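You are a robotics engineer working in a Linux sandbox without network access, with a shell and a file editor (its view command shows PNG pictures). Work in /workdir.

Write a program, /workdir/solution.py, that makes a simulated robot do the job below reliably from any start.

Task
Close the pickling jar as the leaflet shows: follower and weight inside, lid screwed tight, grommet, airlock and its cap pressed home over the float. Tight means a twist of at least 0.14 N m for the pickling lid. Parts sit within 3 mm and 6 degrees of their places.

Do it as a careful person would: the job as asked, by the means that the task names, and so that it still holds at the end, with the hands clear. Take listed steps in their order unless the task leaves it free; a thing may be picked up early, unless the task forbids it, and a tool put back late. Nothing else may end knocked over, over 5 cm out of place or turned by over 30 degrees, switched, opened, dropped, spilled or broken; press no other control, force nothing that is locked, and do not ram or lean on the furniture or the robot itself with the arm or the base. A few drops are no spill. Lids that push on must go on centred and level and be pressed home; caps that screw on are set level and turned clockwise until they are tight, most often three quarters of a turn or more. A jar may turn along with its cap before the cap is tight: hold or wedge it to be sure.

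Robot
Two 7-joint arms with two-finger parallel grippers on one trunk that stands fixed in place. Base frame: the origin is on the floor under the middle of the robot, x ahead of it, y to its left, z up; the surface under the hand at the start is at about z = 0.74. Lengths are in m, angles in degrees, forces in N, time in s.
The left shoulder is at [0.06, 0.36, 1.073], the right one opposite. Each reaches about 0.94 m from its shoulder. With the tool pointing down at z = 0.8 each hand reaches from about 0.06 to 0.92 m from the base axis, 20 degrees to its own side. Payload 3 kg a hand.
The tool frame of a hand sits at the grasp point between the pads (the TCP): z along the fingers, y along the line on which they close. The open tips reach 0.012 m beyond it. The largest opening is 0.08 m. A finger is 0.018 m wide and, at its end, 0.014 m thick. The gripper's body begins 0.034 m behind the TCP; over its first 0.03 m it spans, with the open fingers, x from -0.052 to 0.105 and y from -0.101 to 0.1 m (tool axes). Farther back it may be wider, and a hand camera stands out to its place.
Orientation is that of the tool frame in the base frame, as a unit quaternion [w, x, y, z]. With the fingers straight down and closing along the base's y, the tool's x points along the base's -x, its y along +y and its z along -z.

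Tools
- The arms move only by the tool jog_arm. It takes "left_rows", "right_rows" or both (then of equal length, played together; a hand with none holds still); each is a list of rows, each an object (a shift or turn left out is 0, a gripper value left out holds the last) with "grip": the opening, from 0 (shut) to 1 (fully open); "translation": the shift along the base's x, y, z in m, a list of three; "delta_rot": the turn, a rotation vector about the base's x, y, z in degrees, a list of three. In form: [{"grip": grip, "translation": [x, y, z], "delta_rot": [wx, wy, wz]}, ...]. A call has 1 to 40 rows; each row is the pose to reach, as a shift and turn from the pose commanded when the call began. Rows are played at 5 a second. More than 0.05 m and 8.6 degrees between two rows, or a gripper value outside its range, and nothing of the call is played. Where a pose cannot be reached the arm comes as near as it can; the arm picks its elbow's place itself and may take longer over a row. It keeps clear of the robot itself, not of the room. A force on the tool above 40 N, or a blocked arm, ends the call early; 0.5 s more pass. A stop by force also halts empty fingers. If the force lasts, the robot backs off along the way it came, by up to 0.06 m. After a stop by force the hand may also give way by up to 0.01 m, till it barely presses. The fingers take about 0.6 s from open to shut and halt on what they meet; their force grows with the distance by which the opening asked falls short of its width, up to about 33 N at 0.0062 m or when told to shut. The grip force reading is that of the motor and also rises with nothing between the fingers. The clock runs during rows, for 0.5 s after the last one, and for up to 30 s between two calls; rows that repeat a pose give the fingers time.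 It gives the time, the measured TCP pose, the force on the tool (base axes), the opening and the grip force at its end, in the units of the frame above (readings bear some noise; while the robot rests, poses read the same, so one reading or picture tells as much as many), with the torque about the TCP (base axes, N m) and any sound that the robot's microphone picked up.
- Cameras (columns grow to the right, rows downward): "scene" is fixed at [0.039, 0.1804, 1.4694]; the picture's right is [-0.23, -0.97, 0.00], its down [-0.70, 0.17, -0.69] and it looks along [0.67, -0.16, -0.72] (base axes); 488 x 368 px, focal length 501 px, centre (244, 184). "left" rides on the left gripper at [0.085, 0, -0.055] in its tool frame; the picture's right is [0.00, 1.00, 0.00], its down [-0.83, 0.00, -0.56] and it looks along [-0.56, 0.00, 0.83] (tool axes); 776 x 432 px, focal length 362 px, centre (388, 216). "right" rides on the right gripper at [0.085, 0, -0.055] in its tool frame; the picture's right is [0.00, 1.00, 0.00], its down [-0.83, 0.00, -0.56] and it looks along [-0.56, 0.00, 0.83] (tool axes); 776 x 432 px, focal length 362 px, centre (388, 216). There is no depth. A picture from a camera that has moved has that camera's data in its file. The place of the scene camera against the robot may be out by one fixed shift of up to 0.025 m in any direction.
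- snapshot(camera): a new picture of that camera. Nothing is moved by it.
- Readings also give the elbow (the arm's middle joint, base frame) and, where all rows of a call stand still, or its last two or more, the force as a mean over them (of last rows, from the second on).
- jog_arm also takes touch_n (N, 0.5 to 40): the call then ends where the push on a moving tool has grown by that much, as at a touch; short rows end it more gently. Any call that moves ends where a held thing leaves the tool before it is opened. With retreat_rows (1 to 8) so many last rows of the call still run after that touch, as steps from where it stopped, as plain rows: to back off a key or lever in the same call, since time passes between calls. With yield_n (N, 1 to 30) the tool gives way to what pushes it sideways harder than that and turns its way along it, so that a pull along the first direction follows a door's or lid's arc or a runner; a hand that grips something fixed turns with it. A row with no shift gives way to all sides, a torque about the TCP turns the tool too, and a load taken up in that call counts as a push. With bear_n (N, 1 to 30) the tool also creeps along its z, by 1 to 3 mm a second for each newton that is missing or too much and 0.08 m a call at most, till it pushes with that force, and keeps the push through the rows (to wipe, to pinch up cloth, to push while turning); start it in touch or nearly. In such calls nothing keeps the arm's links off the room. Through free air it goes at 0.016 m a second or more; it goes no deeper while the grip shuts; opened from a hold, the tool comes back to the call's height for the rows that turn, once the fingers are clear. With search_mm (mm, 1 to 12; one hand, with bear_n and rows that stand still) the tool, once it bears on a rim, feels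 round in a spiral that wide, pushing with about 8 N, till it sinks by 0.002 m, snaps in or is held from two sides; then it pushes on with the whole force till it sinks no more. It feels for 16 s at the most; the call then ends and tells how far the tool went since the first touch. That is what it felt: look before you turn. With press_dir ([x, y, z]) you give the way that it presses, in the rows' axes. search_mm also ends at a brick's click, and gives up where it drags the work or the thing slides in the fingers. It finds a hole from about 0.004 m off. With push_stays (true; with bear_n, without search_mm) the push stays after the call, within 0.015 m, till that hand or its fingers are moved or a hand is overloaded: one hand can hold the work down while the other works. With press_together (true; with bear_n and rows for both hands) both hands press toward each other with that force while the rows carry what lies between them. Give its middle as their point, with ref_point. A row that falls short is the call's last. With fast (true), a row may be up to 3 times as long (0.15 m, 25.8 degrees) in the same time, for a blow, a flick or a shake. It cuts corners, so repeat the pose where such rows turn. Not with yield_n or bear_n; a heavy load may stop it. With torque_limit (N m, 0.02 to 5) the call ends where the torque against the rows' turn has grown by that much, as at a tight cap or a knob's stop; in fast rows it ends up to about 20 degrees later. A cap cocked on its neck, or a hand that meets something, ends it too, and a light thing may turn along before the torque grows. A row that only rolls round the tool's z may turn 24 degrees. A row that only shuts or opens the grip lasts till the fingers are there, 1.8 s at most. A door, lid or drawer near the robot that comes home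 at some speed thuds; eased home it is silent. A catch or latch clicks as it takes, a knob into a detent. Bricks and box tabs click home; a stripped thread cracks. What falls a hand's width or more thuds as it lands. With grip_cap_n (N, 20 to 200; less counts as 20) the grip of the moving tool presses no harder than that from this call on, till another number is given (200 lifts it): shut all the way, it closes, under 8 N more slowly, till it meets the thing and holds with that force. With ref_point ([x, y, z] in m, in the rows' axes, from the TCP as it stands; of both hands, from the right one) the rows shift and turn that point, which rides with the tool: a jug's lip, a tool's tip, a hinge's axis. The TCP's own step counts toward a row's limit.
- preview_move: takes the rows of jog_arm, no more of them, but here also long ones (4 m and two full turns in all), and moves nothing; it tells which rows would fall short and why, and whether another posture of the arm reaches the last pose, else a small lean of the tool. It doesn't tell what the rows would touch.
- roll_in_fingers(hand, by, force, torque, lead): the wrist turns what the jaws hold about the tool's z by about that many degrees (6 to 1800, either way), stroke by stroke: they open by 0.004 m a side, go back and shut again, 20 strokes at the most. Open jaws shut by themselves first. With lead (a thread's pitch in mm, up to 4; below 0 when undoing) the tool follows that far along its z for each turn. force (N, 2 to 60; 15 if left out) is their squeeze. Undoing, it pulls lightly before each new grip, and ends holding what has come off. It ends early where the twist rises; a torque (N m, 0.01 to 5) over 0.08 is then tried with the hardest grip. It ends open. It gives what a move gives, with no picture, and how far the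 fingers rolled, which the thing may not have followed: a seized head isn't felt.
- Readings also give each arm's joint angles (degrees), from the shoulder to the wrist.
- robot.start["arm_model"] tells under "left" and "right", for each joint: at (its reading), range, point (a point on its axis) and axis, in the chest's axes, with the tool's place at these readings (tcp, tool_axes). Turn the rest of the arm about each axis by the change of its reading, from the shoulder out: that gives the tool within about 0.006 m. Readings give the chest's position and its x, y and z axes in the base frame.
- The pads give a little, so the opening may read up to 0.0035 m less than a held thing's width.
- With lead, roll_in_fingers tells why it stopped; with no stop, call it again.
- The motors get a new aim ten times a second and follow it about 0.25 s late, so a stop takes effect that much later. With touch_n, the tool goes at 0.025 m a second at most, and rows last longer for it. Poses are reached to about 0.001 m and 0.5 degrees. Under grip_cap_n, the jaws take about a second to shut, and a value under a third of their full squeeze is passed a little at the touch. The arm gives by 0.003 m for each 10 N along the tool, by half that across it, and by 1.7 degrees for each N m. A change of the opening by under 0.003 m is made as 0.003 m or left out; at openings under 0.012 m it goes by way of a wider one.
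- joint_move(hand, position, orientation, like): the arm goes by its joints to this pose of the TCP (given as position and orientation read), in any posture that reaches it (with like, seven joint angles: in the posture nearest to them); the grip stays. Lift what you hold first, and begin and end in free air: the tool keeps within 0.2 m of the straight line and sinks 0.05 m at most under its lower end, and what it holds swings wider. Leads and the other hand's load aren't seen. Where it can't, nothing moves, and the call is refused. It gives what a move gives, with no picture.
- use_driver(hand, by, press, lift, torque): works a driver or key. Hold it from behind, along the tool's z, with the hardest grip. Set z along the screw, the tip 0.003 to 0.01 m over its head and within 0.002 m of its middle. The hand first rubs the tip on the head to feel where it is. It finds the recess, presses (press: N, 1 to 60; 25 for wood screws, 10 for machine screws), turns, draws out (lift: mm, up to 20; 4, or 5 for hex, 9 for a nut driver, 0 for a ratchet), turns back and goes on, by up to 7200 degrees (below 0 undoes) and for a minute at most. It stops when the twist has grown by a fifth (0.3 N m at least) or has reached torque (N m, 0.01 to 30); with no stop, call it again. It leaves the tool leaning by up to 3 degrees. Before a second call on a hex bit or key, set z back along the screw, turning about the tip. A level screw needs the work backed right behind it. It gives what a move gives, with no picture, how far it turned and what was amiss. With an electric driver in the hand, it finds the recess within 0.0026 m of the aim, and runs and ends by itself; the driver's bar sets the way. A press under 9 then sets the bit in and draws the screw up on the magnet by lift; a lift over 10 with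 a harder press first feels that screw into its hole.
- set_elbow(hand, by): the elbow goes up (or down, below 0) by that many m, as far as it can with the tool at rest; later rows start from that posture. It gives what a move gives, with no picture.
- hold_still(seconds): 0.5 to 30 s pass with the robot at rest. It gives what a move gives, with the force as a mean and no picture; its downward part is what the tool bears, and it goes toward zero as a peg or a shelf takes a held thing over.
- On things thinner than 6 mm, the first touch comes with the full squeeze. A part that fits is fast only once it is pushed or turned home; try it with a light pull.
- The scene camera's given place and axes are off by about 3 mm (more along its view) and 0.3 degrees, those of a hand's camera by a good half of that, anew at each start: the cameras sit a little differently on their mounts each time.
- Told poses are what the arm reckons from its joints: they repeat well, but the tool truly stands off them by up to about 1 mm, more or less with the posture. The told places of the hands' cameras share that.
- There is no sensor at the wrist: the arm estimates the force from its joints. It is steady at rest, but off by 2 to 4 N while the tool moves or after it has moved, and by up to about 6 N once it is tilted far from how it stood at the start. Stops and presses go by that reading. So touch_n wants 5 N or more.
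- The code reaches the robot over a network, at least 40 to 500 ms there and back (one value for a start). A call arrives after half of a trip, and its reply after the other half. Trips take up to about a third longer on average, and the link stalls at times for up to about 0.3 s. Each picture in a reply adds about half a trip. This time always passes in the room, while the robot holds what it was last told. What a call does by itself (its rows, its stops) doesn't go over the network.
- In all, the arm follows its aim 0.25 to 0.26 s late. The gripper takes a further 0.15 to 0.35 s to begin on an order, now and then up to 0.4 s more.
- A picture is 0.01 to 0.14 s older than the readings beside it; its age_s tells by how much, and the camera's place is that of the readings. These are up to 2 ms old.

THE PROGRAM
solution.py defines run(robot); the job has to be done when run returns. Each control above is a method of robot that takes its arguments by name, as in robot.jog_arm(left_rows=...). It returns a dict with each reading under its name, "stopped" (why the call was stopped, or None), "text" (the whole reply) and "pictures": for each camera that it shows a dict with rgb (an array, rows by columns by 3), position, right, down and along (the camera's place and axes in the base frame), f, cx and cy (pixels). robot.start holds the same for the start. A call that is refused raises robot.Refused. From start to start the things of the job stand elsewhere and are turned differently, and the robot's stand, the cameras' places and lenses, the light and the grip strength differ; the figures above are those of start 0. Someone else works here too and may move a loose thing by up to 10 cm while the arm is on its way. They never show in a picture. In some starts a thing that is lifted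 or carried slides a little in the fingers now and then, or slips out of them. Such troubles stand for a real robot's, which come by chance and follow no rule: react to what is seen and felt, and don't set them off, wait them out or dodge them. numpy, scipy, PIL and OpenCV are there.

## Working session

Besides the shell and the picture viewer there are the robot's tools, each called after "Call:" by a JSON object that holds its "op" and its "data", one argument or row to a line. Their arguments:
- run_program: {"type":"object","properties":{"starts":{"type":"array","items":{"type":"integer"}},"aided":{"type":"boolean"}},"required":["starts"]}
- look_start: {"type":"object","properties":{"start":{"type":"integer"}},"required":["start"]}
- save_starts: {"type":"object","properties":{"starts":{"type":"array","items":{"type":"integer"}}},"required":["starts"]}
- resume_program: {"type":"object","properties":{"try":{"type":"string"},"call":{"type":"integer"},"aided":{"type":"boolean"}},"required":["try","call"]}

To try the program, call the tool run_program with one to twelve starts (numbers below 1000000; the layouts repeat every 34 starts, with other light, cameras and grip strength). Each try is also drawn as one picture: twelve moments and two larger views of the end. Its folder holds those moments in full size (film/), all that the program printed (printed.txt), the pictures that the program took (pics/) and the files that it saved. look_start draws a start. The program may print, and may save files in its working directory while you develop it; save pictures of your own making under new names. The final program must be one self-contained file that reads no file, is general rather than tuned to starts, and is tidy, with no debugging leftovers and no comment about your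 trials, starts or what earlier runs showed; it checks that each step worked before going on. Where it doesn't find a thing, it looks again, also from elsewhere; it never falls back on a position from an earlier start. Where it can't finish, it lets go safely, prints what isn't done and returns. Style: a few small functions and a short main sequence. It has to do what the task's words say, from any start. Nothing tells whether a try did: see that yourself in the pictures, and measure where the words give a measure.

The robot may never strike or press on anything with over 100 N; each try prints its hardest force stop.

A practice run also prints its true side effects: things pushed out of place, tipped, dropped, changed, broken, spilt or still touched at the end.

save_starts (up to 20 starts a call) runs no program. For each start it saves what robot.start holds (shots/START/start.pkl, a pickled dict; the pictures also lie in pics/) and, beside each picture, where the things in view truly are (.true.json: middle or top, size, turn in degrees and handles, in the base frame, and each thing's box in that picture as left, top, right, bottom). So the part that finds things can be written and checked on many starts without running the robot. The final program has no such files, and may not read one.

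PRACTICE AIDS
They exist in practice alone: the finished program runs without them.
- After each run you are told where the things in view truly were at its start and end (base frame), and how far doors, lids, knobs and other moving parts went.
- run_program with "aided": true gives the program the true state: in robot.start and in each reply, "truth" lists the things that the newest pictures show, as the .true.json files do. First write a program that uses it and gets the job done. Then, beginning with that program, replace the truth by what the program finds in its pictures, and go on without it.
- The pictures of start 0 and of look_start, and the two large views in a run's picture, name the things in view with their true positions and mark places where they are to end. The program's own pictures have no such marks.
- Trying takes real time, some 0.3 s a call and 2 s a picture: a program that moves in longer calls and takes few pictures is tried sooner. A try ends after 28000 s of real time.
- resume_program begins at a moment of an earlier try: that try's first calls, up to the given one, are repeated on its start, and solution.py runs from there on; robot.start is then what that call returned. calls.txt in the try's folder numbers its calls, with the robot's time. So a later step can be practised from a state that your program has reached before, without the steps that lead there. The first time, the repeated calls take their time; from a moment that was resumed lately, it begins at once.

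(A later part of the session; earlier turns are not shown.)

```bash
cd /workdir; ls; ls dev runs v; cat dev/motion.py
```

```text
dev
pics
runs
shots
solution.py
start0
v
dev:
base.py
close.py
e1.py
e2.py
e3.py
e4.py
hand.py
m1.py
m2.py
m3.py
mlib.py
mont.py
motion.py
reach.py
sheet.py
stat.py
tab.py

runs:
002_start1
004_start0
005_start18
005_start26
005_start6
006_start18
006_start26
006_start6
007_start31
008_start31
009_start17
010_start17
011_start17
012_start17

v:
a.png
b.png
c.png
c_airlock.png
c_cap.png
c_float.png
c_follower.png
c_grommet.png
c_jar.png
c_lid.png
c_weight.png
l004.png
l006.png
l008.png
sheet0.png
sheet1.png
sheet2.png
tab.txt
import numpy as np, cv2, pickle
from scipy.spatial.transform import Rotation as Rot

TABLE = 0.74
TRAVEL = 1.02
UP = np.array([0.0, 0.0, 1.0])

def attitude(yaw, tilt=0.0):
    return Rot.from_euler('yz', [180 + tilt, yaw], degrees=True)

def wrap(a):
    return (a + 180) % 360 - 180

class Arm:
    def __init__(self, robot, side):
        self.robot, self.side = robot, side
        self.shoulder = np.array([0.06, 0.36 if side == 'left' else -0.36, 1.073])
        self.hand = 1 if side == 'left' else -1
        self.yaw = azimuth(self, robot.start[side + '_position']) + self.hand * robot.start[side + '_joint angles'][6]
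        self.read(robot.start)

    def read(self, reply):
        get = lambda key: np.array(reply[f'{self.side}_{key}'])
        self.pos, self.force, self.torque = get('position'), get('force'), get('wrist_torque')
        self.width, self.squeeze = float(get('width')), float(get('grasp_force'))
        self.rot = Rot.from_quat(np.roll(get('orientation'), -1))
        x, y, z = self.rot.as_matrix().T
        self.yaw += wrap(np.degrees(np.arctan2(-y[0], y[1])) - self.yaw)
        self.tilt = np.degrees(np.arcsin(x[2]))
        self.reply = reply
        return reply

    def jog(self, rows, **options):
        r = self.read(self.robot.jog_arm(**{self.side + '_rows': rows}, **options))
        self.log(options)
        return r

    def log(self, what):
        r = self.reply
        extra = [l for l in r['text'].split('\n') if not l.startswith(('clock', 'left_', 'right_', 'chest')) and 'joints allow' not in l]
        print('  %6.1f %s %s yaw %.1f z %s F %s T %s w %.4f g %.1f' % (r['clock'], self.side[0], self.pos, self.yaw, np.round(self.rot.apply(UP)[:2], 3), self.force, self.torque, self.width, self.squeeze), what, *[e[:330] for e in extra])

    def move(self, pos=None, yaw=None, tilt=0.0, width=None, step=0.04, **options):
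        pos = self.pos if pos is None else np.array(pos, float)
        yaw = self.yaw if yaw is None else yaw
        if abs(yaw - self.yaw) > 150:
            self.move((self.pos + pos) / 2, (self.yaw + yaw) / 2, (self.tilt + tilt) / 2, width, step, **options)
        shift, turn = pos - self.pos, np.array([yaw - self.yaw, tilt - self.tilt])
        n = int(min(40, max(np.linalg.norm(shift) / step, np.linalg.norm(turn) / 7.5) + 1))
        rows = []
        for t in np.arange(1, n + 1) / n:
            rot = attitude(*([self.yaw, self.tilt] + t * turn)) * self.rot.inv()
            rows.append({'translation': list(t * shift), 'delta_rot': list(rot.as_rotvec(degrees=True))})
            if width is not None:
                rows[-1]['grip'] = min(width / 0.08, 1.0)
        return self.jog(rows, **options)

    def settle(self, pos, yaw=None, tilt=0.0, tol=0.0004):
        for _ in range(4):
            self.move(pos, yaw, tilt, step=0.015)
            if np.linalg.norm((self.pos - pos)[:2]) < tol:
                break

    def grip(self, width, cap=200):
        return self.jog([{'grip': min(width / 0.08, 1.0)}] * 2, grip_cap_n=cap)

    def travel(self, pos, yaw, tilt=0.0, width=None):
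        if self.pos[2] < TRAVEL - 0.01:
            self.move([*self.pos[:2], TRAVEL], tilt=self.tilt)
        self.move([*pos[:2], max(TRAVEL, pos[2])], yaw, tilt, width)
        if pos[2] < TRAVEL:
            self.move(pos, yaw, tilt)

def box(x, y, z, step=0.012):
    axes = [np.linspace(a, b, int((b - a) / step) + 2) for a, b in (x, y, z)]
    return np.stack(np.meshgrid(*axes), -1).reshape(-1, 3)

HAND = np.vstack([box((-.023, .023), (-.104, .104), (-.045, -.034)), box((-.034, .034), (-.104, .104), (-.08, -.07)),
                  box((-.034, .034), (-.104, .104), (-.125, -.12)),
                  box((-.054, -.03), (-.015, .015), (-.082, -.044), .02), box((.074, .112), (-.015, .015), (-.084, -.047), .02)])

def arm_points(arm, pos, yaw, tilt, opening):
    rot = attitude(yaw, tilt); z = rot.apply(UP)
    hub = pos - 0.207 * z
    inward = arm.shoulder - hub; inward -= z * (inward @ z)
    wrist = hub + 0.088 * inward / np.linalg.norm(inward)
    span = arm.shoulder - wrist; stretch = np.linalg.norm(span)
    if stretch > 0.712: return None
    along = (0.393 ** 2 - 0.327 ** 2 + stretch ** 2) / (2 * stretch)
    rise = UP - span * span[2] / stretch ** 2
    elbow = wrist + span * along / stretch + rise / np.linalg.norm(rise) * np.sqrt(max(0.393 ** 2 - along ** 2, 0))
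    h = opening / 2
    fingers = np.vstack([box((-.01, .01), (h, h + .015), (-.005, .012)), box((-.011, .011), (h + .005, h + .027), (-.03, -.02))])
    hand = pos + rot.apply(np.vstack([HAND, fingers, fingers * [1, -1, 1]]))
    links = np.vstack([pos - 0.15 * z, hub, np.linspace(wrist, elbow, 8), np.linspace(elbow, arm.shoulder, 6)])
    return np.vstack([hand, links]), np.r_[np.zeros(len(hand)), 0.05, 0.05, np.full(14, 0.075)]

def clearance(points, radii, columns, leaflet):
    gaps = [points[:, 2] - TABLE + 0.02]
    for x, y, r, top in columns:
        out = np.hypot(points[:, 0] - x, points[:, 1] - y) - r
        over = points[:, 2] - top
        gaps.append(np.where((out > 0) & (over > 0), np.hypot(out, over), np.maximum(out, over)))
    centre, yaw = leaflet
    local = Rot.from_euler('z', -yaw, degrees=True).apply(points - [*centre, TABLE])
    face = (local[:, 1] - 0.097) * 0.866 + local[:, 2] * 0.5
    gaps.append(np.max([face, abs(local[:, 0]) - 0.21, local[:, 2] - 0.265], 0))
    return (np.min(gaps, 0) - radii).min()

def azimuth(arm, pos):
    return np.degrees(np.arctan2(pos[1] - arm.shoulder[1], pos[0] - arm.shoulder[0]))

def plan_grasp(arm, pos, opening, columns, leaflet, tilts=(0,)):
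    best = None
    for tilt in tilts:
        for rel in np.arange(-190, 101, 10) * (1 if arm.side == 'left' else -1):
            yaw = azimuth(arm, pos) + rel
            body = arm_points(arm, pos, yaw, tilt, opening)
            if body is None: continue
            gap = clearance(*body, columns, leaflet)
            score = min(gap, 0.018) - 1e-5 * abs(rel) - 1e-4 * abs(tilt)
            if best is None or score > best[0]: best = (score, gap, yaw, tilt)
    return best
```

```bash
cd /workdir; cat dev/mlib.py; cat dev/m1.py; cat dev/m2.py; cat dev/m3.py; cat dev/mont.py
```

```text
NAMES = dict(jar='pickling jar', follower='pickle follower', weight='pickling weight', lid='pickling lid', grommet='rubber grommet', airlock='airlock', float='airlock float', cap='airlock cap', block='drying block', leaflet='pickling jar leaflet')
DIA = dict(follower=0.011, weight=0.04, lid=0.062, grommet=0.026, airlock=0.034, float=0.02, cap=0.041)
GZ = dict(follower=0.772, weight=0.764, lid=0.755, grommet=0.759, airlock=0.802, float=0.776, cap=0.754)
T = {}
def upd(o):
    for t in o['truth']:
        for k, n in NAMES.items():
            if t['name'] == n: T[k] = t
def see(robot, arm, *names):
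    upd(robot.snapshot(camera=arm.side))
    for n in names: print('      TRUTH', n, {k: v for k, v in T[n].items() if k not in ('name', 'size')})
def world(skip):
    cols = [(*t['centre'][:2], max(t['size'][:2]) / 2 * (1.42 if k == 'block' else 1), t['foot_top_z'][1]) for k, t in T.items() if k not in (skip, 'leaflet')]
    return cols, (T['leaflet']['centre'][:2], T['leaflet']['yaw'] + 180)
def pick(robot, arm, n):
    print('PICK', n)
    for _ in range(2):
        p = np.array([*T[n]['centre'][:2], GZ[n]]); w = min(0.08, DIA[n] + 0.02)
        s, gap, yaw, tilt = plan_grasp(arm, p, w, *world(n)); print('   plan', gap, yaw)
        arm.travel(p + [0, 0, 0.06], yaw, width=w)
        see(robot, arm, n)
        if np.linalg.norm(np.array(T[n]['centre'][:2]) - p[:2]) < 0.002: break
    arm.settle(p + [0, 0, 0.02]); arm.settle(p)
    arm.grip(0, 20 if n != 'lid' else 200)
    see(robot, arm, n)
    arm.move(p + [0, 0, 0.03]); see(robot, arm, n)
def over(robot, arm, target, z):
    p = np.array([*T[target]['centre'][:2], z])
    arm.travel(p, azimuth(arm, p)); arm.settle(p)
    return p
NAMES = dict(jar='pickling jar', follower='pickle follower', weight='pickling weight', lid='pickling lid', grommet='rubber grommet', airlock='airlock', float='airlock float', cap='airlock cap', block='drying block', leaflet='pickling jar leaflet')
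DIA = dict(follower=0.011, weight=0.04, lid=0.062, grommet=0.026, airlock=0.034, float=0.02, cap=0.041)
GZ = dict(follower=0.772, weight=0.764, lid=0.755, grommet=0.759, airlock=0.802, float=0.776, cap=0.754)
T = {}
def upd(o):
    for t in o['truth']:
        for k, n in NAMES.items():
            if t['name'] == n: T[k] = t
def see(robot, arm, *names):
    upd(robot.snapshot(camera=arm.side))
    for n in names: print('      TRUTH', n, {k: v for k, v in T[n].items() if k not in ('name', 'size')})
def world(skip):
    cols = [(*t['centre'][:2], max(t['size'][:2]) / 2 * (1.42 if k == 'block' else 1), t['foot_top_z'][1]) for k, t in T.items() if k not in (skip, 'leaflet')]
    return cols, (T['leaflet']['centre'][:2], T['leaflet']['yaw'] + 180)
def pick(robot, arm, n):
    print('PICK', n)
    for _ in range(2):
        p = np.array([*T[n]['centre'][:2], GZ[n]]); w = min(0.08, DIA[n] + 0.02)
        s, gap, yaw, tilt = plan_grasp(arm, p, w, *world(n)); print('   plan', gap, yaw)
        arm.travel(p + [0, 0, 0.06], yaw, width=w)
        see(robot, arm, n)
        if np.linalg.norm(np.array(T[n]['centre'][:2]) - p[:2]) < 0.002: break
    arm.settle(p + [0, 0, 0.02]); arm.settle(p)
    arm.grip(0, 20 if n != 'lid' else 200)
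    see(robot, arm, n)
    arm.move(p + [0, 0, 0.03]); see(robot, arm, n)
def over(robot, arm, target, z):
    p = np.array([*T[target]['centre'][:2], z])
    arm.travel(p, azimuth(arm, p)); arm.settle(p)
    return p
def run(robot):
    upd(robot.start)
    arm = Arm(robot, 'left'); R = Arm(robot, 'right')
    R.move([0.30, -0.33, 1.3])
    pick(robot, arm, 'follower')
    p = over(robot, arm, 'jar', 0.925); see(robot, arm, 'follower', 'jar')
    arm.move([*p[:2], 0.868], touch_n=5, step=0.003); see(robot, arm, 'follower', 'jar')
    arm.grip(arm.width + 0.005); see(robot, arm, 'follower', 'jar')
    arm.move([*arm.pos[:2], 0.93], step=0.01); see(robot, arm, 'follower', 'jar')
    pick(robot, arm, 'weight')
    p = over(robot, arm, 'jar', 0.92); see(robot, arm, 'weight', 'jar')
    arm.move([*p[:2], 0.893], touch_n=5, step=0.003); see(robot, arm, 'weight', 'jar')
    arm.grip(arm.width + 0.008); see(robot, arm, 'weight', 'follower', 'jar')
    arm.move([*arm.pos[:2], 0.93], step=0.01); see(robot, arm, 'weight', 'follower', 'jar')
    pick(robot, arm, 'lid')
    p = over(robot, arm, 'jar', 0.91)
    arm.settle(p, azimuth(arm, p) + 90); see(robot, arm, 'lid', 'jar')
    arm.move([*p[:2], 0.872], touch_n=6, step=0.003); see(robot, arm, 'lid', 'jar')
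    for i in range(14):
        arm.jog([{'delta_rot': [0, 0, -5 * (k + 1)]} for k in range(4)], bear_n=10, torque_limit=0.3); see(robot, arm, 'lid', 'jar')
def run(robot):
    upd(robot.start)
    arm = Arm(robot, 'left')
    arm.grip(0.075); see(robot, arm, 'lid', 'jar')
    p = np.array([*T['lid']['centre'][:2], T['lid']['foot_top_z'][0] + 0.015])
    arm.move(p, azimuth(arm, p) + 90)
    arm.grip(0); see(robot, arm, 'lid', 'jar')
    for i in range(16):
        r = arm.jog([{'delta_rot': [0, 0, -3 * (k + 1)]} for k in range(5)], bear_n=20, torque_limit=0.3); see(robot, arm, 'lid', 'jar')
        if r['stopped']: break
    arm.read(robot.hold_still(seconds=1)); arm.log('hold')
    arm.grip(0.075); see(robot, arm, 'lid', 'jar')
    arm.move(arm.pos + [0, 0, 0.05]); see(robot, arm, 'lid', 'jar')
def still(arm, n=5, **o): return arm.jog([{}] * n, **o)
def run(robot):
    upd(robot.start)
    arm = Arm(robot, 'left')
    for n, tgt, z0, z1 in [('grommet', 'lid', 0.918, 0.895), ('airlock', 'grommet', 0.967, 0.93), ('float', 'airlock', 0.995, 0.962), ('cap', 'airlock', 0.975, 0.945)]:
        pick(robot, arm, n)
        p = over(robot, arm, tgt, z0 + 0.015); see(robot, arm, n, tgt, 'jar')
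        arm.move([*p[:2], z0]); see(robot, arm, n, tgt)
        arm.move([*p[:2], z1], touch_n=5, step=0.002); see(robot, arm, n, tgt)
        if n != 'float':
            for f in (5, 10, 15, 20, 25, 30):
                still(arm, bear_n=f); see(robot, arm, n, tgt)
        arm.grip(arm.width + 0.012); see(robot, arm, n, tgt)
        arm.move(arm.pos + [0, 0, 0.04], step=0.01); see(robot, arm, n, tgt, 'jar')
import sys, cv2, numpy as np
# usage: mont.py out cols scale files...
out, cols, sc = sys.argv[1], int(sys.argv[2]), float(sys.argv[3])
ims=[]
for f in sys.argv[4:]:
    im=cv2.imread(f)
    if im.shape[1]==776: im=im[::-1,::-1][:,138:638]
    im=cv2.resize(im,(int(500*sc),int(432*sc)),interpolation=cv2.INTER_CUBIC if sc>1 else cv2.INTER_AREA).copy()
    cv2.putText(im,f.split('/')[-1][:-4],(3,im.shape[0]-5),0,0.5,(0,255,255),1); ims.append(im)
while len(ims)%cols: ims.append(ims[0]*0)
cv2.imwrite(out,np.vstack([np.hstack(ims[i:i+cols]) for i in range(0,len(ims),cols)]))
```

```bash
cd /workdir; cat v/tab.txt | head -60; cat shots/0/pics/000_left.true.json | head -60; cat shots/0/pics/000_left.json
```

```text
--- 0 [0.5871, 0.246, 1.1293] [0.4967, -0.2121, 1.0356] [0.039  0.1804 1.4694] 501.2 [0.0, -0.0001, 1.0729]
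   airlock                [0.456, -0.107, 0.777] [0.034, 0.034, 0.066] 148.0 0 [0.744, 0.81] slr
   airlock cap            [0.583, 0.069, 0.746] [0.041, 0.041, 0.012] -121.0 0 [0.74, 0.752] slr
   airlock float          [0.612, -0.1, 0.755] [0.02, 0.02, 0.03] 87.0 0 [0.74, 0.77] slr
   drying block           [0.456, -0.107, 0.75] [0.06, 0.06, 0.02] 148.0 0 [0.74, 0.76] slr
   pickle follower        [0.862, -0.045, 0.755] [0.044, 0.044, 0.03] 150.0 0 [0.74, 0.77] slr
   pickling jar           [0.406, 0.051, 0.81] [0.084, 0.084, 0.14] 76.0 0 [0.74, 0.88] slr
   pickling jar leaflet   [0.636, -0.288, 0.873] [0.42, 0.193, 0.265] -179.0 0 [0.74, 1.005] slr
   pickling lid           [0.571, -0.025, 0.751] [0.062, 0.062, 0.022] 78.0 0 [0.74, 0.762] slr
   pickling weight        [0.674, -0.09, 0.749] [0.042, 0.04, 0.018] 67.0 0 [0.74, 0.758] slr
   rubber grommet         [0.714, -0.03, 0.749] [0.026, 0.026, 0.018] 114.0 0 [0.74, 0.758] slr
--- 1 [0.501, 0.1262, 1.1232] [0.4317, -0.3194, 1.1198] [1.423  0.4719 1.5859] 505.5 [-0.0, -0.0, 1.0731]
   airlock                [0.484, -0.136, 0.777] [0.034, 0.034, 0.066] -176.0 0 [0.744, 0.81] slr
   airlock cap            [0.393, -0.058, 0.746] [0.041, 0.041, 0.012] 66.0 0 [0.74, 0.752] slr
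   airlock float          [0.536, 0.013, 0.755] [0.02, 0.02, 0.03] 77.0 0 [0.74, 0.77] slr
   drying block           [0.484, -0.136, 0.75] [0.06, 0.06, 0.02] -176.0 0 [0.74, 0.76] slr
   pickle follower        [0.692, 0.026, 0.755] [0.044, 0.044, 0.03] -126.0 0 [0.74, 0.77] slr
   pickling jar           [0.626, -0.103, 0.81] [0.084, 0.084, 0.14] 179.0 0 [0.74, 0.88] slr
   pickling jar leaflet   [0.645, -0.384, 0.873] [0.42, 0.193, 0.265] -173.0 0 [0.74, 1.005] slr
   pickling lid           [0.79, 0.02, 0.751] [0.062, 0.062, 0.022] -125.0 0 [0.74, 0.762] slr
   pickling weight        [0.761, -0.144, 0.749] [0.042, 0.04, 0.018] -145.0 0 [0.74, 0.758] slr
   rubber grommet         [0.48, -0.019, 0.749] [0.026, 0.026, 0.018] 6.0 0 [0.74, 0.758] slr
--- 2 [0.4614, 0.2576, 1.0443] [0.5464, -0.1615, 1.0345] [1.1833 0.2876 1.4674] 450.8 [0.0001, 0.0001, 1.0731]
   airlock                [0.446, 0.052, 0.777] [0.034, 0.034, 0.066] 163.0 0 [0.744, 0.81] slr
   airlock cap            [0.479, 0.218, 0.746] [0.041, 0.041, 0.012] -165.0 0 [0.74, 0.752] slr
   airlock float          [0.425, -0.018, 0.755] [0.02, 0.02, 0.03] 121.0 0 [0.74, 0.77] slr
   drying block           [0.446, 0.052, 0.75] [0.06, 0.06, 0.02] 163.0 0 [0.74, 0.76] slr
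   pickle follower        [0.579, 0.193, 0.755] [0.044, 0.044, 0.03] -114.0 0 [0.74, 0.77] slr
   pickling jar           [0.567, 0.052, 0.81] [0.084, 0.084, 0.14] -50.0 0 [0.74, 0.88] slr
   pickling jar leaflet   [0.639, -0.216, 0.873] [0.42, 0.193, 0.265] 164.0 0 [0.74, 1.005] slr
   pickling lid           [0.688, 0.12, 0.751] [0.062, 0.062, 0.022] -109.0 0 [0.74, 0.762] slr
   pickling weight        [0.794, 0.053, 0.749] [0.042, 0.04, 0.018] -122.0 0 [0.74, 0.758] slr
   rubber grommet         [0.799, 0.223, 0.749] [0.026, 0.026, 0.018] 53.0 0 [0.74, 0.758] slr
--- 3 [0.5332, 0.2229, 1.106] [0.5544, -0.2751, 1.1364] [1.1941 0.5451 1.7908] 505.5 [-0.0001, -0.0, 1.0729]
   airlock                [0.437, -0.088, 0.777] [0.034, 0.034, 0.066] -176.0 0 [0.744, 0.81] slr
   airlock cap            [0.344, -0.016, 0.746] [0.041, 0.041, 0.012] 33.0 0 [0.74, 0.752] slr
   airlock float          [0.644, -0.061, 0.755] [0.02, 0.02, 0.03] -52.0 0 [0.74, 0.77] slr
   drying block           [0.437, -0.088, 0.75] [0.06, 0.06, 0.02] -176.0 0 [0.74, 0.76] slr
   pickle follower        [0.494, 0.02, 0.755] [0.044, 0.044, 0.03] -140.0 0 [0.74, 0.77] slr
   pickling jar           [0.641, 0.03, 0.81] [0.084, 0.084, 0.14] -138.0 0 [0.74, 0.88] slr
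   pickling jar leaflet   [0.627, -0.297, 0.873] [0.42, 0.193, 0.265] -175.0 0 [0.74, 1.005] slr
   pickling lid           [0.842, 0.063, 0.751] [0.062, 0.062, 0.022] -98.0 0 [0.74, 0.762] slr
   pickling weight        [0.361, 0.055, 0.749] [0.042, 0.04, 0.018] -77.0 0 [0.74, 0.758] slr
   rubber grommet         [0.699, 0.119, 0.749] [0.026, 0.026, 0.018] 172.0 0 [0.74, 0.758] slr
--- 4 [0.6098, 0.243, 1.1294] [0.6076, -0.3277, 1.0867] [0.188  0.1805 1.5509] 471.4 [0.0001, 0.0001, 1.0731]
   airlock                [0.506, -0.079, 0.777] [0.034, 0.034, 0.066] -156.0 0 [0.744, 0.81] slr
   airlock cap            [0.452, 0.092, 0.746] [0.041, 0.041, 0.012] -37.0 0 [0.74, 0.752] slr
   airlock float          [0.701, -0.005, 0.755] [0.02, 0.02, 0.03] 147.0 0 [0.74, 0.77] slr
   drying block           [0.506, -0.079, 0.75] [0.06, 0.06, 0.02] -156.0 0 [0.74, 0.76] slr
   pickle follower        [0.802, 0.013, 0.755] [0.044, 0.044, 0.03] 24.0 0 [0.74, 0.77] slr
   pickling jar           [0.624, -0.118, 0.81] [0.084, 0.084, 0.14] -159.0 0 [0.74, 0.88] slr
   pickling jar leaflet   [0.688, -0.369, 0.873] [0.42, 0.193, 0.265] -172.0 0 [0.74, 1.005] slr
   pickling lid           [0.575, 0.02, 0.751] [0.062, 0.062, 0.022] 54.0 0 [0.74, 0.762] slr
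   pickling weight        [0.471, 0.002, 0.749] [0.042, 0.04, 0.018] -87.0 0 [0.74, 0.758] slr
   rubber grommet         [0.409, -0.058, 0.749] [0.026, 0.026, 0.018] 46.0 0 [0.74, 0.758] slr
--- 5 [0.4064, 0.0568, 1.0771] [0.4744, -0.3622, 1.0629] [1.1399 0.1581 1.4083] 457.4 [0.0001, -0.0001, 1.0728]
   airlock                [0.432, -0.183, 0.777] [0.034, 0.034, 0.066] 156.0 0 [0.744, 0.81] slr
   airlock cap            [0.299, -0.122, 0.746] [0.041, 0.041, 0.012] 63.0 0 [0.74, 0.752] slr
   airlock float          [0.542, -0.023, 0.755] [0.02, 0.02, 0.03] -121.0 0 [0.74, 0.77] slr
   drying block           [0.432, -0.183, 0.75] [0.06, 0.06, 0.02] 156.0 0 [0.74, 0.76] slr
{"time_s": 0.0, "things": [{"name": "pickling jar", "centre": [0.406, 0.051, 0.81], "size": [0.084, 0.084, 0.14], "yaw": 76.0, "tilt": 0, "foot_top_z": [0.74, 0.88]}, {"name": "pickle follower", "centre": [0.862, -0.045, 0.755], "size": [0.044, 0.044, 0.03], "yaw": 150.0, "tilt": 0, "foot_top_z": [0.74, 0.77], "box": [186, 235, 216, 261]}, {"name": "pickling weight", "centre": [0.674, -0.09, 0.749], "size": [0.042, 0.04, 0.018], "yaw": 67.0, "tilt": 0, "foot_top_z": [0.74, 0.758], "box": [99, 115, 141, 151]}, {"name": "airlock float", "centre": [0.612, -0.1, 0.755], "size": [0.02, 0.02, 0.03], "yaw": 87.0, "tilt": 0, "foot_top_z": [0.74, 0.77], "box": [67, 72, 104, 97]}, {"name": "pickling lid", "centre": [0.571, -0.025, 0.751], "size": [0.062, 0.062, 0.022], "yaw": 78.0, "tilt": 0, "foot_top_z": [0.74, 0.762], "box": [106, 11, 174, 75]}, {"name": "rubber grommet", "centre": [0.714, -0.03, 0.749], "size": [0.026, 0.026, 0.018], "yaw": 114.0, "tilt": 0, "foot_top_z": [0.74, 0.758], "box": [165, 153, 189, 174]}, {"name": "airlock", "centre": [0.456, -0.107, 0.777], "size": [0.034, 0.034, 0.066], "yaw": 148.0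, "tilt": 0, "foot_top_z": [0.744, 0.81]}, {"name": "airlock cap", "centre": [0.583, 0.069, 0.746], "size": [0.041, 0.041, 0.012], "yaw": -121.0, "tilt": 0, "foot_top_z": [0.74, 0.752], "box": [209, 35, 250, 76]}, {"name": "pickling jar leaflet", "centre": [0.636, -0.288, 0.873], "size": [0.42, 0.193, 0.265], "yaw": -179.0, "tilt": 0, "foot_top_z": [0.74, 1.005], "box": [0, 56, 103, 291]}, {"name": "drying block", "centre": [0.456, -0.107, 0.75], "size": [0.06, 0.06, 0.02], "yaw": 148.0, "tilt": 0, "foot_top_z": [0.74, 0.76]}]}{"position": [0.5018, 0.2455, 1.1846], "right": [-0.0005, 1.0, 0.0004], "down": [0.8281, 0.0002, 0.5607], "along": [0.5607, 0.0005, -0.8281], "f": 361.8, "cx": 388.0, "cy": 216.0, "age_s": 0.038}
```

View /workdir/start0/pics/000_scene.png

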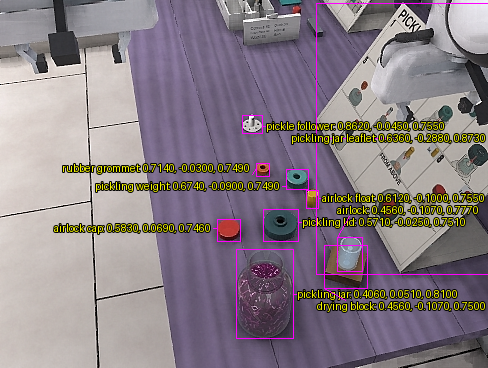

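```bash
cd /workdir; ls runs/009_start17/pics | head -100; ls runs/012_start17/pics; cat dev/close.py; cat dev/base.py
```

```text
000_left.json
000_left.png
000_right.json
000_right.png
000_scene.json
000_scene.png
005_left.json
005_left.png
015_left.json
015_left.png
018_left.json
018_left.png
027_left.json
027_left.png
030_left.json
030_left.png
032_left.json
032_left.png
034_left.json
034_left.png
039_left.json
039_left.png
047_left.json
047_left.png
049_left.json
049_left.png
059_left.json
059_left.png
061_left.json
061_left.png
063_left.json
063_left.png
066_left.json
066_left.png
070_left.json
070_left.png
075_left.json
075_left.png
077_left.json
077_left.png
087_left.json
087_left.png
089_left.json
089_left.png
091_left.json
091_left.png
094_left.json
094_left.png
096_left.json
096_left.png
098_left.json
098_left.png
100_left.json
100_left.png
103_left.json
103_left.png
105_left.json
105_left.png
107_left.json
107_left.png
109_left.json
109_left.png
112_left.json
112_left.png
114_left.json
114_left.png
116_left.json
116_left.png
118_left.json
118_left.png
121_left.json
121_left.png
214_left.json
214_left.png
222_left.json
222_left.png
224_left.json
224_left.png
233_left.json
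233_left.png
235_left.json
235_left.png
237_left.json
237_left.png
240_left.json
240_left.png
242_left.json
242_left.png
244_left.json
244_left.png
246_left.json
246_left.png
248_left.json
248_left.png
250_left.json
250_left.png
252_left.json
252_left.png
255_left.json
255_left.png
259_left.json
259_left.png
266_left.json
266_left.png
269_left.json
269_left.png
274_left.json
274_left.png
276_left.json
276_left.png
278_left.json
278_left.png
280_left.json
280_left.png
283_left.json
283_left.png
285_left.json
285_left.png
287_left.json
287_left.png
289_left.json
289_left.png
291_left.json
291_left.png
293_left.json
293_left.png
295_left.json
295_left.png
300_left.json
300_left.png
304_left.json
304_left.png
306_left.json
306_left.png
315_left.json
315_left.png
317_left.json
317_left.png
319_left.json
319_left.png
321_left.json
321_left.png
323_left.json
323_left.png
327_left.json
327_left.png
332_left.json
332_left.png
334_left.json
334_left.png
342_left.json
342_left.png
344_left.json
344_left.png
346_left.json
346_left.png
348_left.json
348_left.png
351_left.json
351_left.png
353_left.json
353_left.png
355_left.json
355_left.png
357_left.json
357_left.png
359_left.json
359_left.png
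361_left.json
361_left.png
363_left.json
363_left.png
import pickle, numpy as np, cv2, sys
def proj(p,X):
    d=np.asarray(X)-p['position']; z=d@p['along']
    return np.stack([p['cx']+p['f']*(d@p['right'])/z,p['cy']+p['f']*(d@p['down'])/z],-1)
G={}
for r in ['006_start26','006_start18','006_start6']:
    for n,pitch,p,pos,q,tr in pickle.load(open(f'runs/{r}/close.pkl','rb')):
        t=[t for t in tr if t['name']==n]
        if not t: continue
        u,v=proj(p,t[0]['centre']); z=(np.array(t[0]['centre'])-p['position'])@p['along']
        h=max(t[0]['size'])*0.8*p['f']/z
        if n=='pickling jar': c=np.array(t[0]['centre'])+[0,0,0.05]; u,v=proj(p,c); h=170
        s=300/h
        M=np.array([[-s,0,300+s*u],[0,-s,300+s*v]])
        G.setdefault(n,[]).append(cv2.warpAffine(p['rgb'][:,:,::-1],M,(600,600),flags=cv2.INTER_CUBIC))
for n,ims in G.items():
    ims=ims[:6]
    while len(ims)%3: ims.append(ims[0]*0)
    cv2.imwrite('v/c_'+n.split()[-1]+'.png',np.vstack([np.hstack(ims[i:i+3]) for i in range(0,len(ims),3)]))
    print(n,len(ims))
import numpy as np, cv2, pickle
from scipy.spatial.transform import Rotation as Rot

def rot_of(q): return Rot.from_quat([q[1], q[2], q[3], q[0]])
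DOWN = rot_of([0, 0, 1, 0])
def pose_R(yaw=0, pitch=0):
    return Rot.from_euler('z', yaw, degrees=True) * Rot.from_euler('y', pitch, degrees=True) * DOWN

class Arm:
    def __init__(s, robot, side):
        s.r, s.side = robot, side
        s.last = robot.start
        s.p = np.array(robot.start[side + '_position']); s.R = rot_of(robot.start[side + '_orientation'])
    def go(s, p=None, R=None, grip=None, step=0.04, **kw):
        p = s.p if p is None else np.array(p, float); R = s.R if R is None else R
        d = p - s.p; w = (R * s.R.inv()).as_rotvec(degrees=True)
        n = int(max(1, np.ceil(np.linalg.norm(d) / step), np.ceil(np.linalg.norm(w) / 8)))
        rows = [dict(translation=list(d * (i + 1) / n), delta_rot=list(w * (i + 1) / n)) for i in range(n)]
        if grip is not None:
            for r in rows: r['grip'] = grip
        o = s.r.jog_arm(**{s.side + '_rows': rows}, **kw)
        s.last = o
        s.p, s.R = p, R
        if o['stopped'] or np.linalg.norm(np.array(o[s.side + '_position']) - p) > 0.004:
            s.p = np.array(o[s.side + '_position']); s.R = rot_of(o[s.side + '_orientation'])
        print(s.side, 'go', np.round(p, 4), '->', o[s.side + '_position'], o[s.side + '_force'], o[s.side + '_width'], o['stopped'], 'clock', o['clock'], list(o.get('pictures', {})))
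        return o
    def look(s, target, dist, yaw, pitch):
        R = pose_R(yaw, pitch)
        along = R.apply([-0.56, 0, 0.83]); cam = np.array(target) - along * dist
        return cam - R.apply([0.085, 0, -0.055]), R
def truth(o): return {t['name']: t for t in o['truth']}
```

```bash
cd /workdir; P=runs/009_start17/pics; python3 dev/mont.py v/a.png 4 0.9 $P/005_left.png $P/018_left.png $P/027_left.png $P/030_left.png $P/039_left.png $P/049_left.png $P/059_left.png $P/066_left.png $P/070_left.png $P/077_left.png $P/087_left.png $P/089_left.png; P=runs/012_start17/pics; ls $P | grep png | tr '\n' ' '
```

```text
214_left.png 222_left.png 224_left.png 233_left.png 235_left.png 237_left.png 240_left.png 242_left.png 244_left.png 246_left.png 248_left.png 250_left.png 252_left.png 255_left.png 259_left.png 266_left.png 269_left.png 274_left.png 276_left.png 278_left.png 280_left.png 283_left.png 285_left.png 287_left.png 289_left.png 291_left.png 293_left.png 295_left.png 300_left.png 304_left.png 306_left.png 315_left.png 317_left.png 319_left.png 321_left.png 323_left.png 327_left.png 332_left.png 334_left.png 342_left.png 344_left.png 346_left.png 348_left.png 351_left.png 353_left.png 355_left.png 357_left.png 359_left.png 361_left.png 363_left.png 
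```

View /workdir/v/a.png

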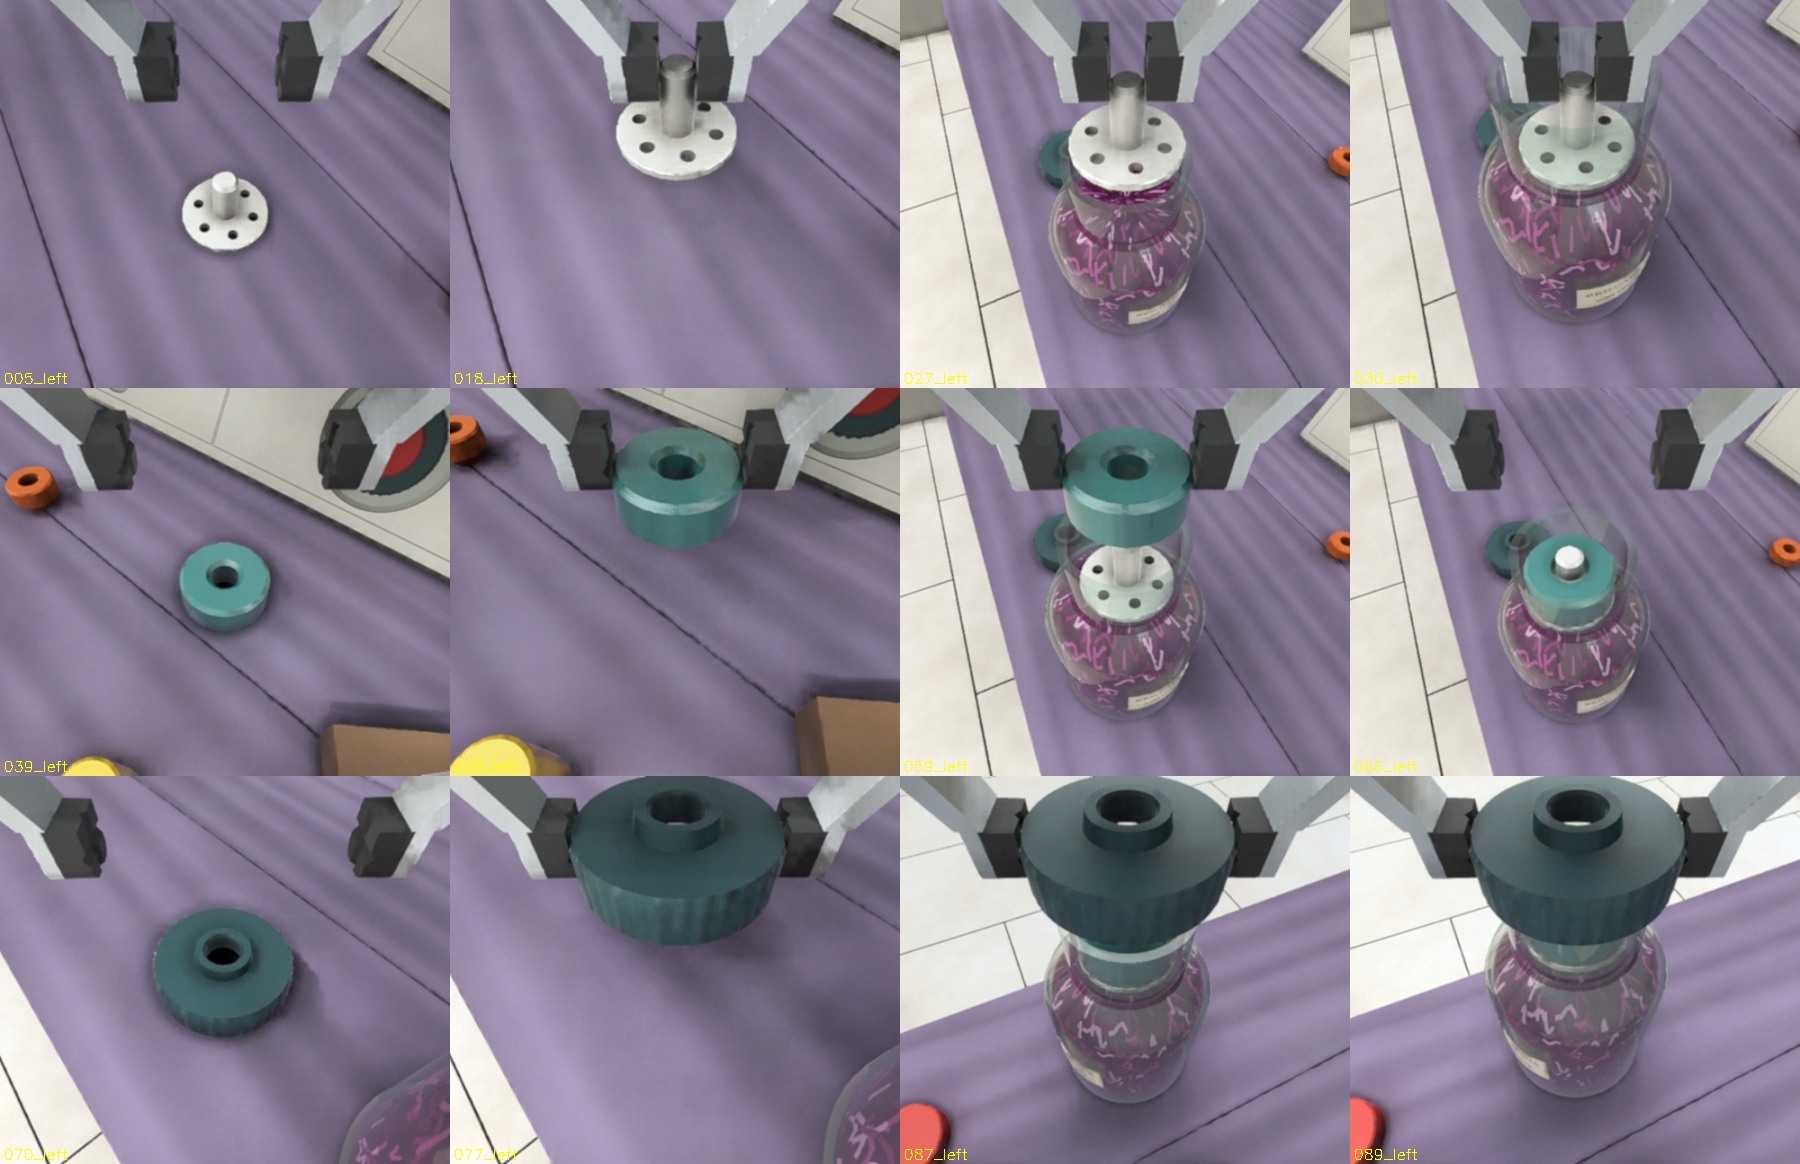

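```bash
cd /workdir; P=runs/012_start17/pics; python3 dev/mont.py v/a.png 4 0.9 $P/214_left.png $P/224_left.png $P/233_left.png $P/255_left.png $P/259_left.png $P/269_left.png $P/274_left.png $P/300_left.png $P/304_left.png $P/306_left.png $P/317_left.png $P/323_left.png $P/327_left.png $P/334_left.png $P/342_left.png $P/363_left.png
```

```text
(no output)
```

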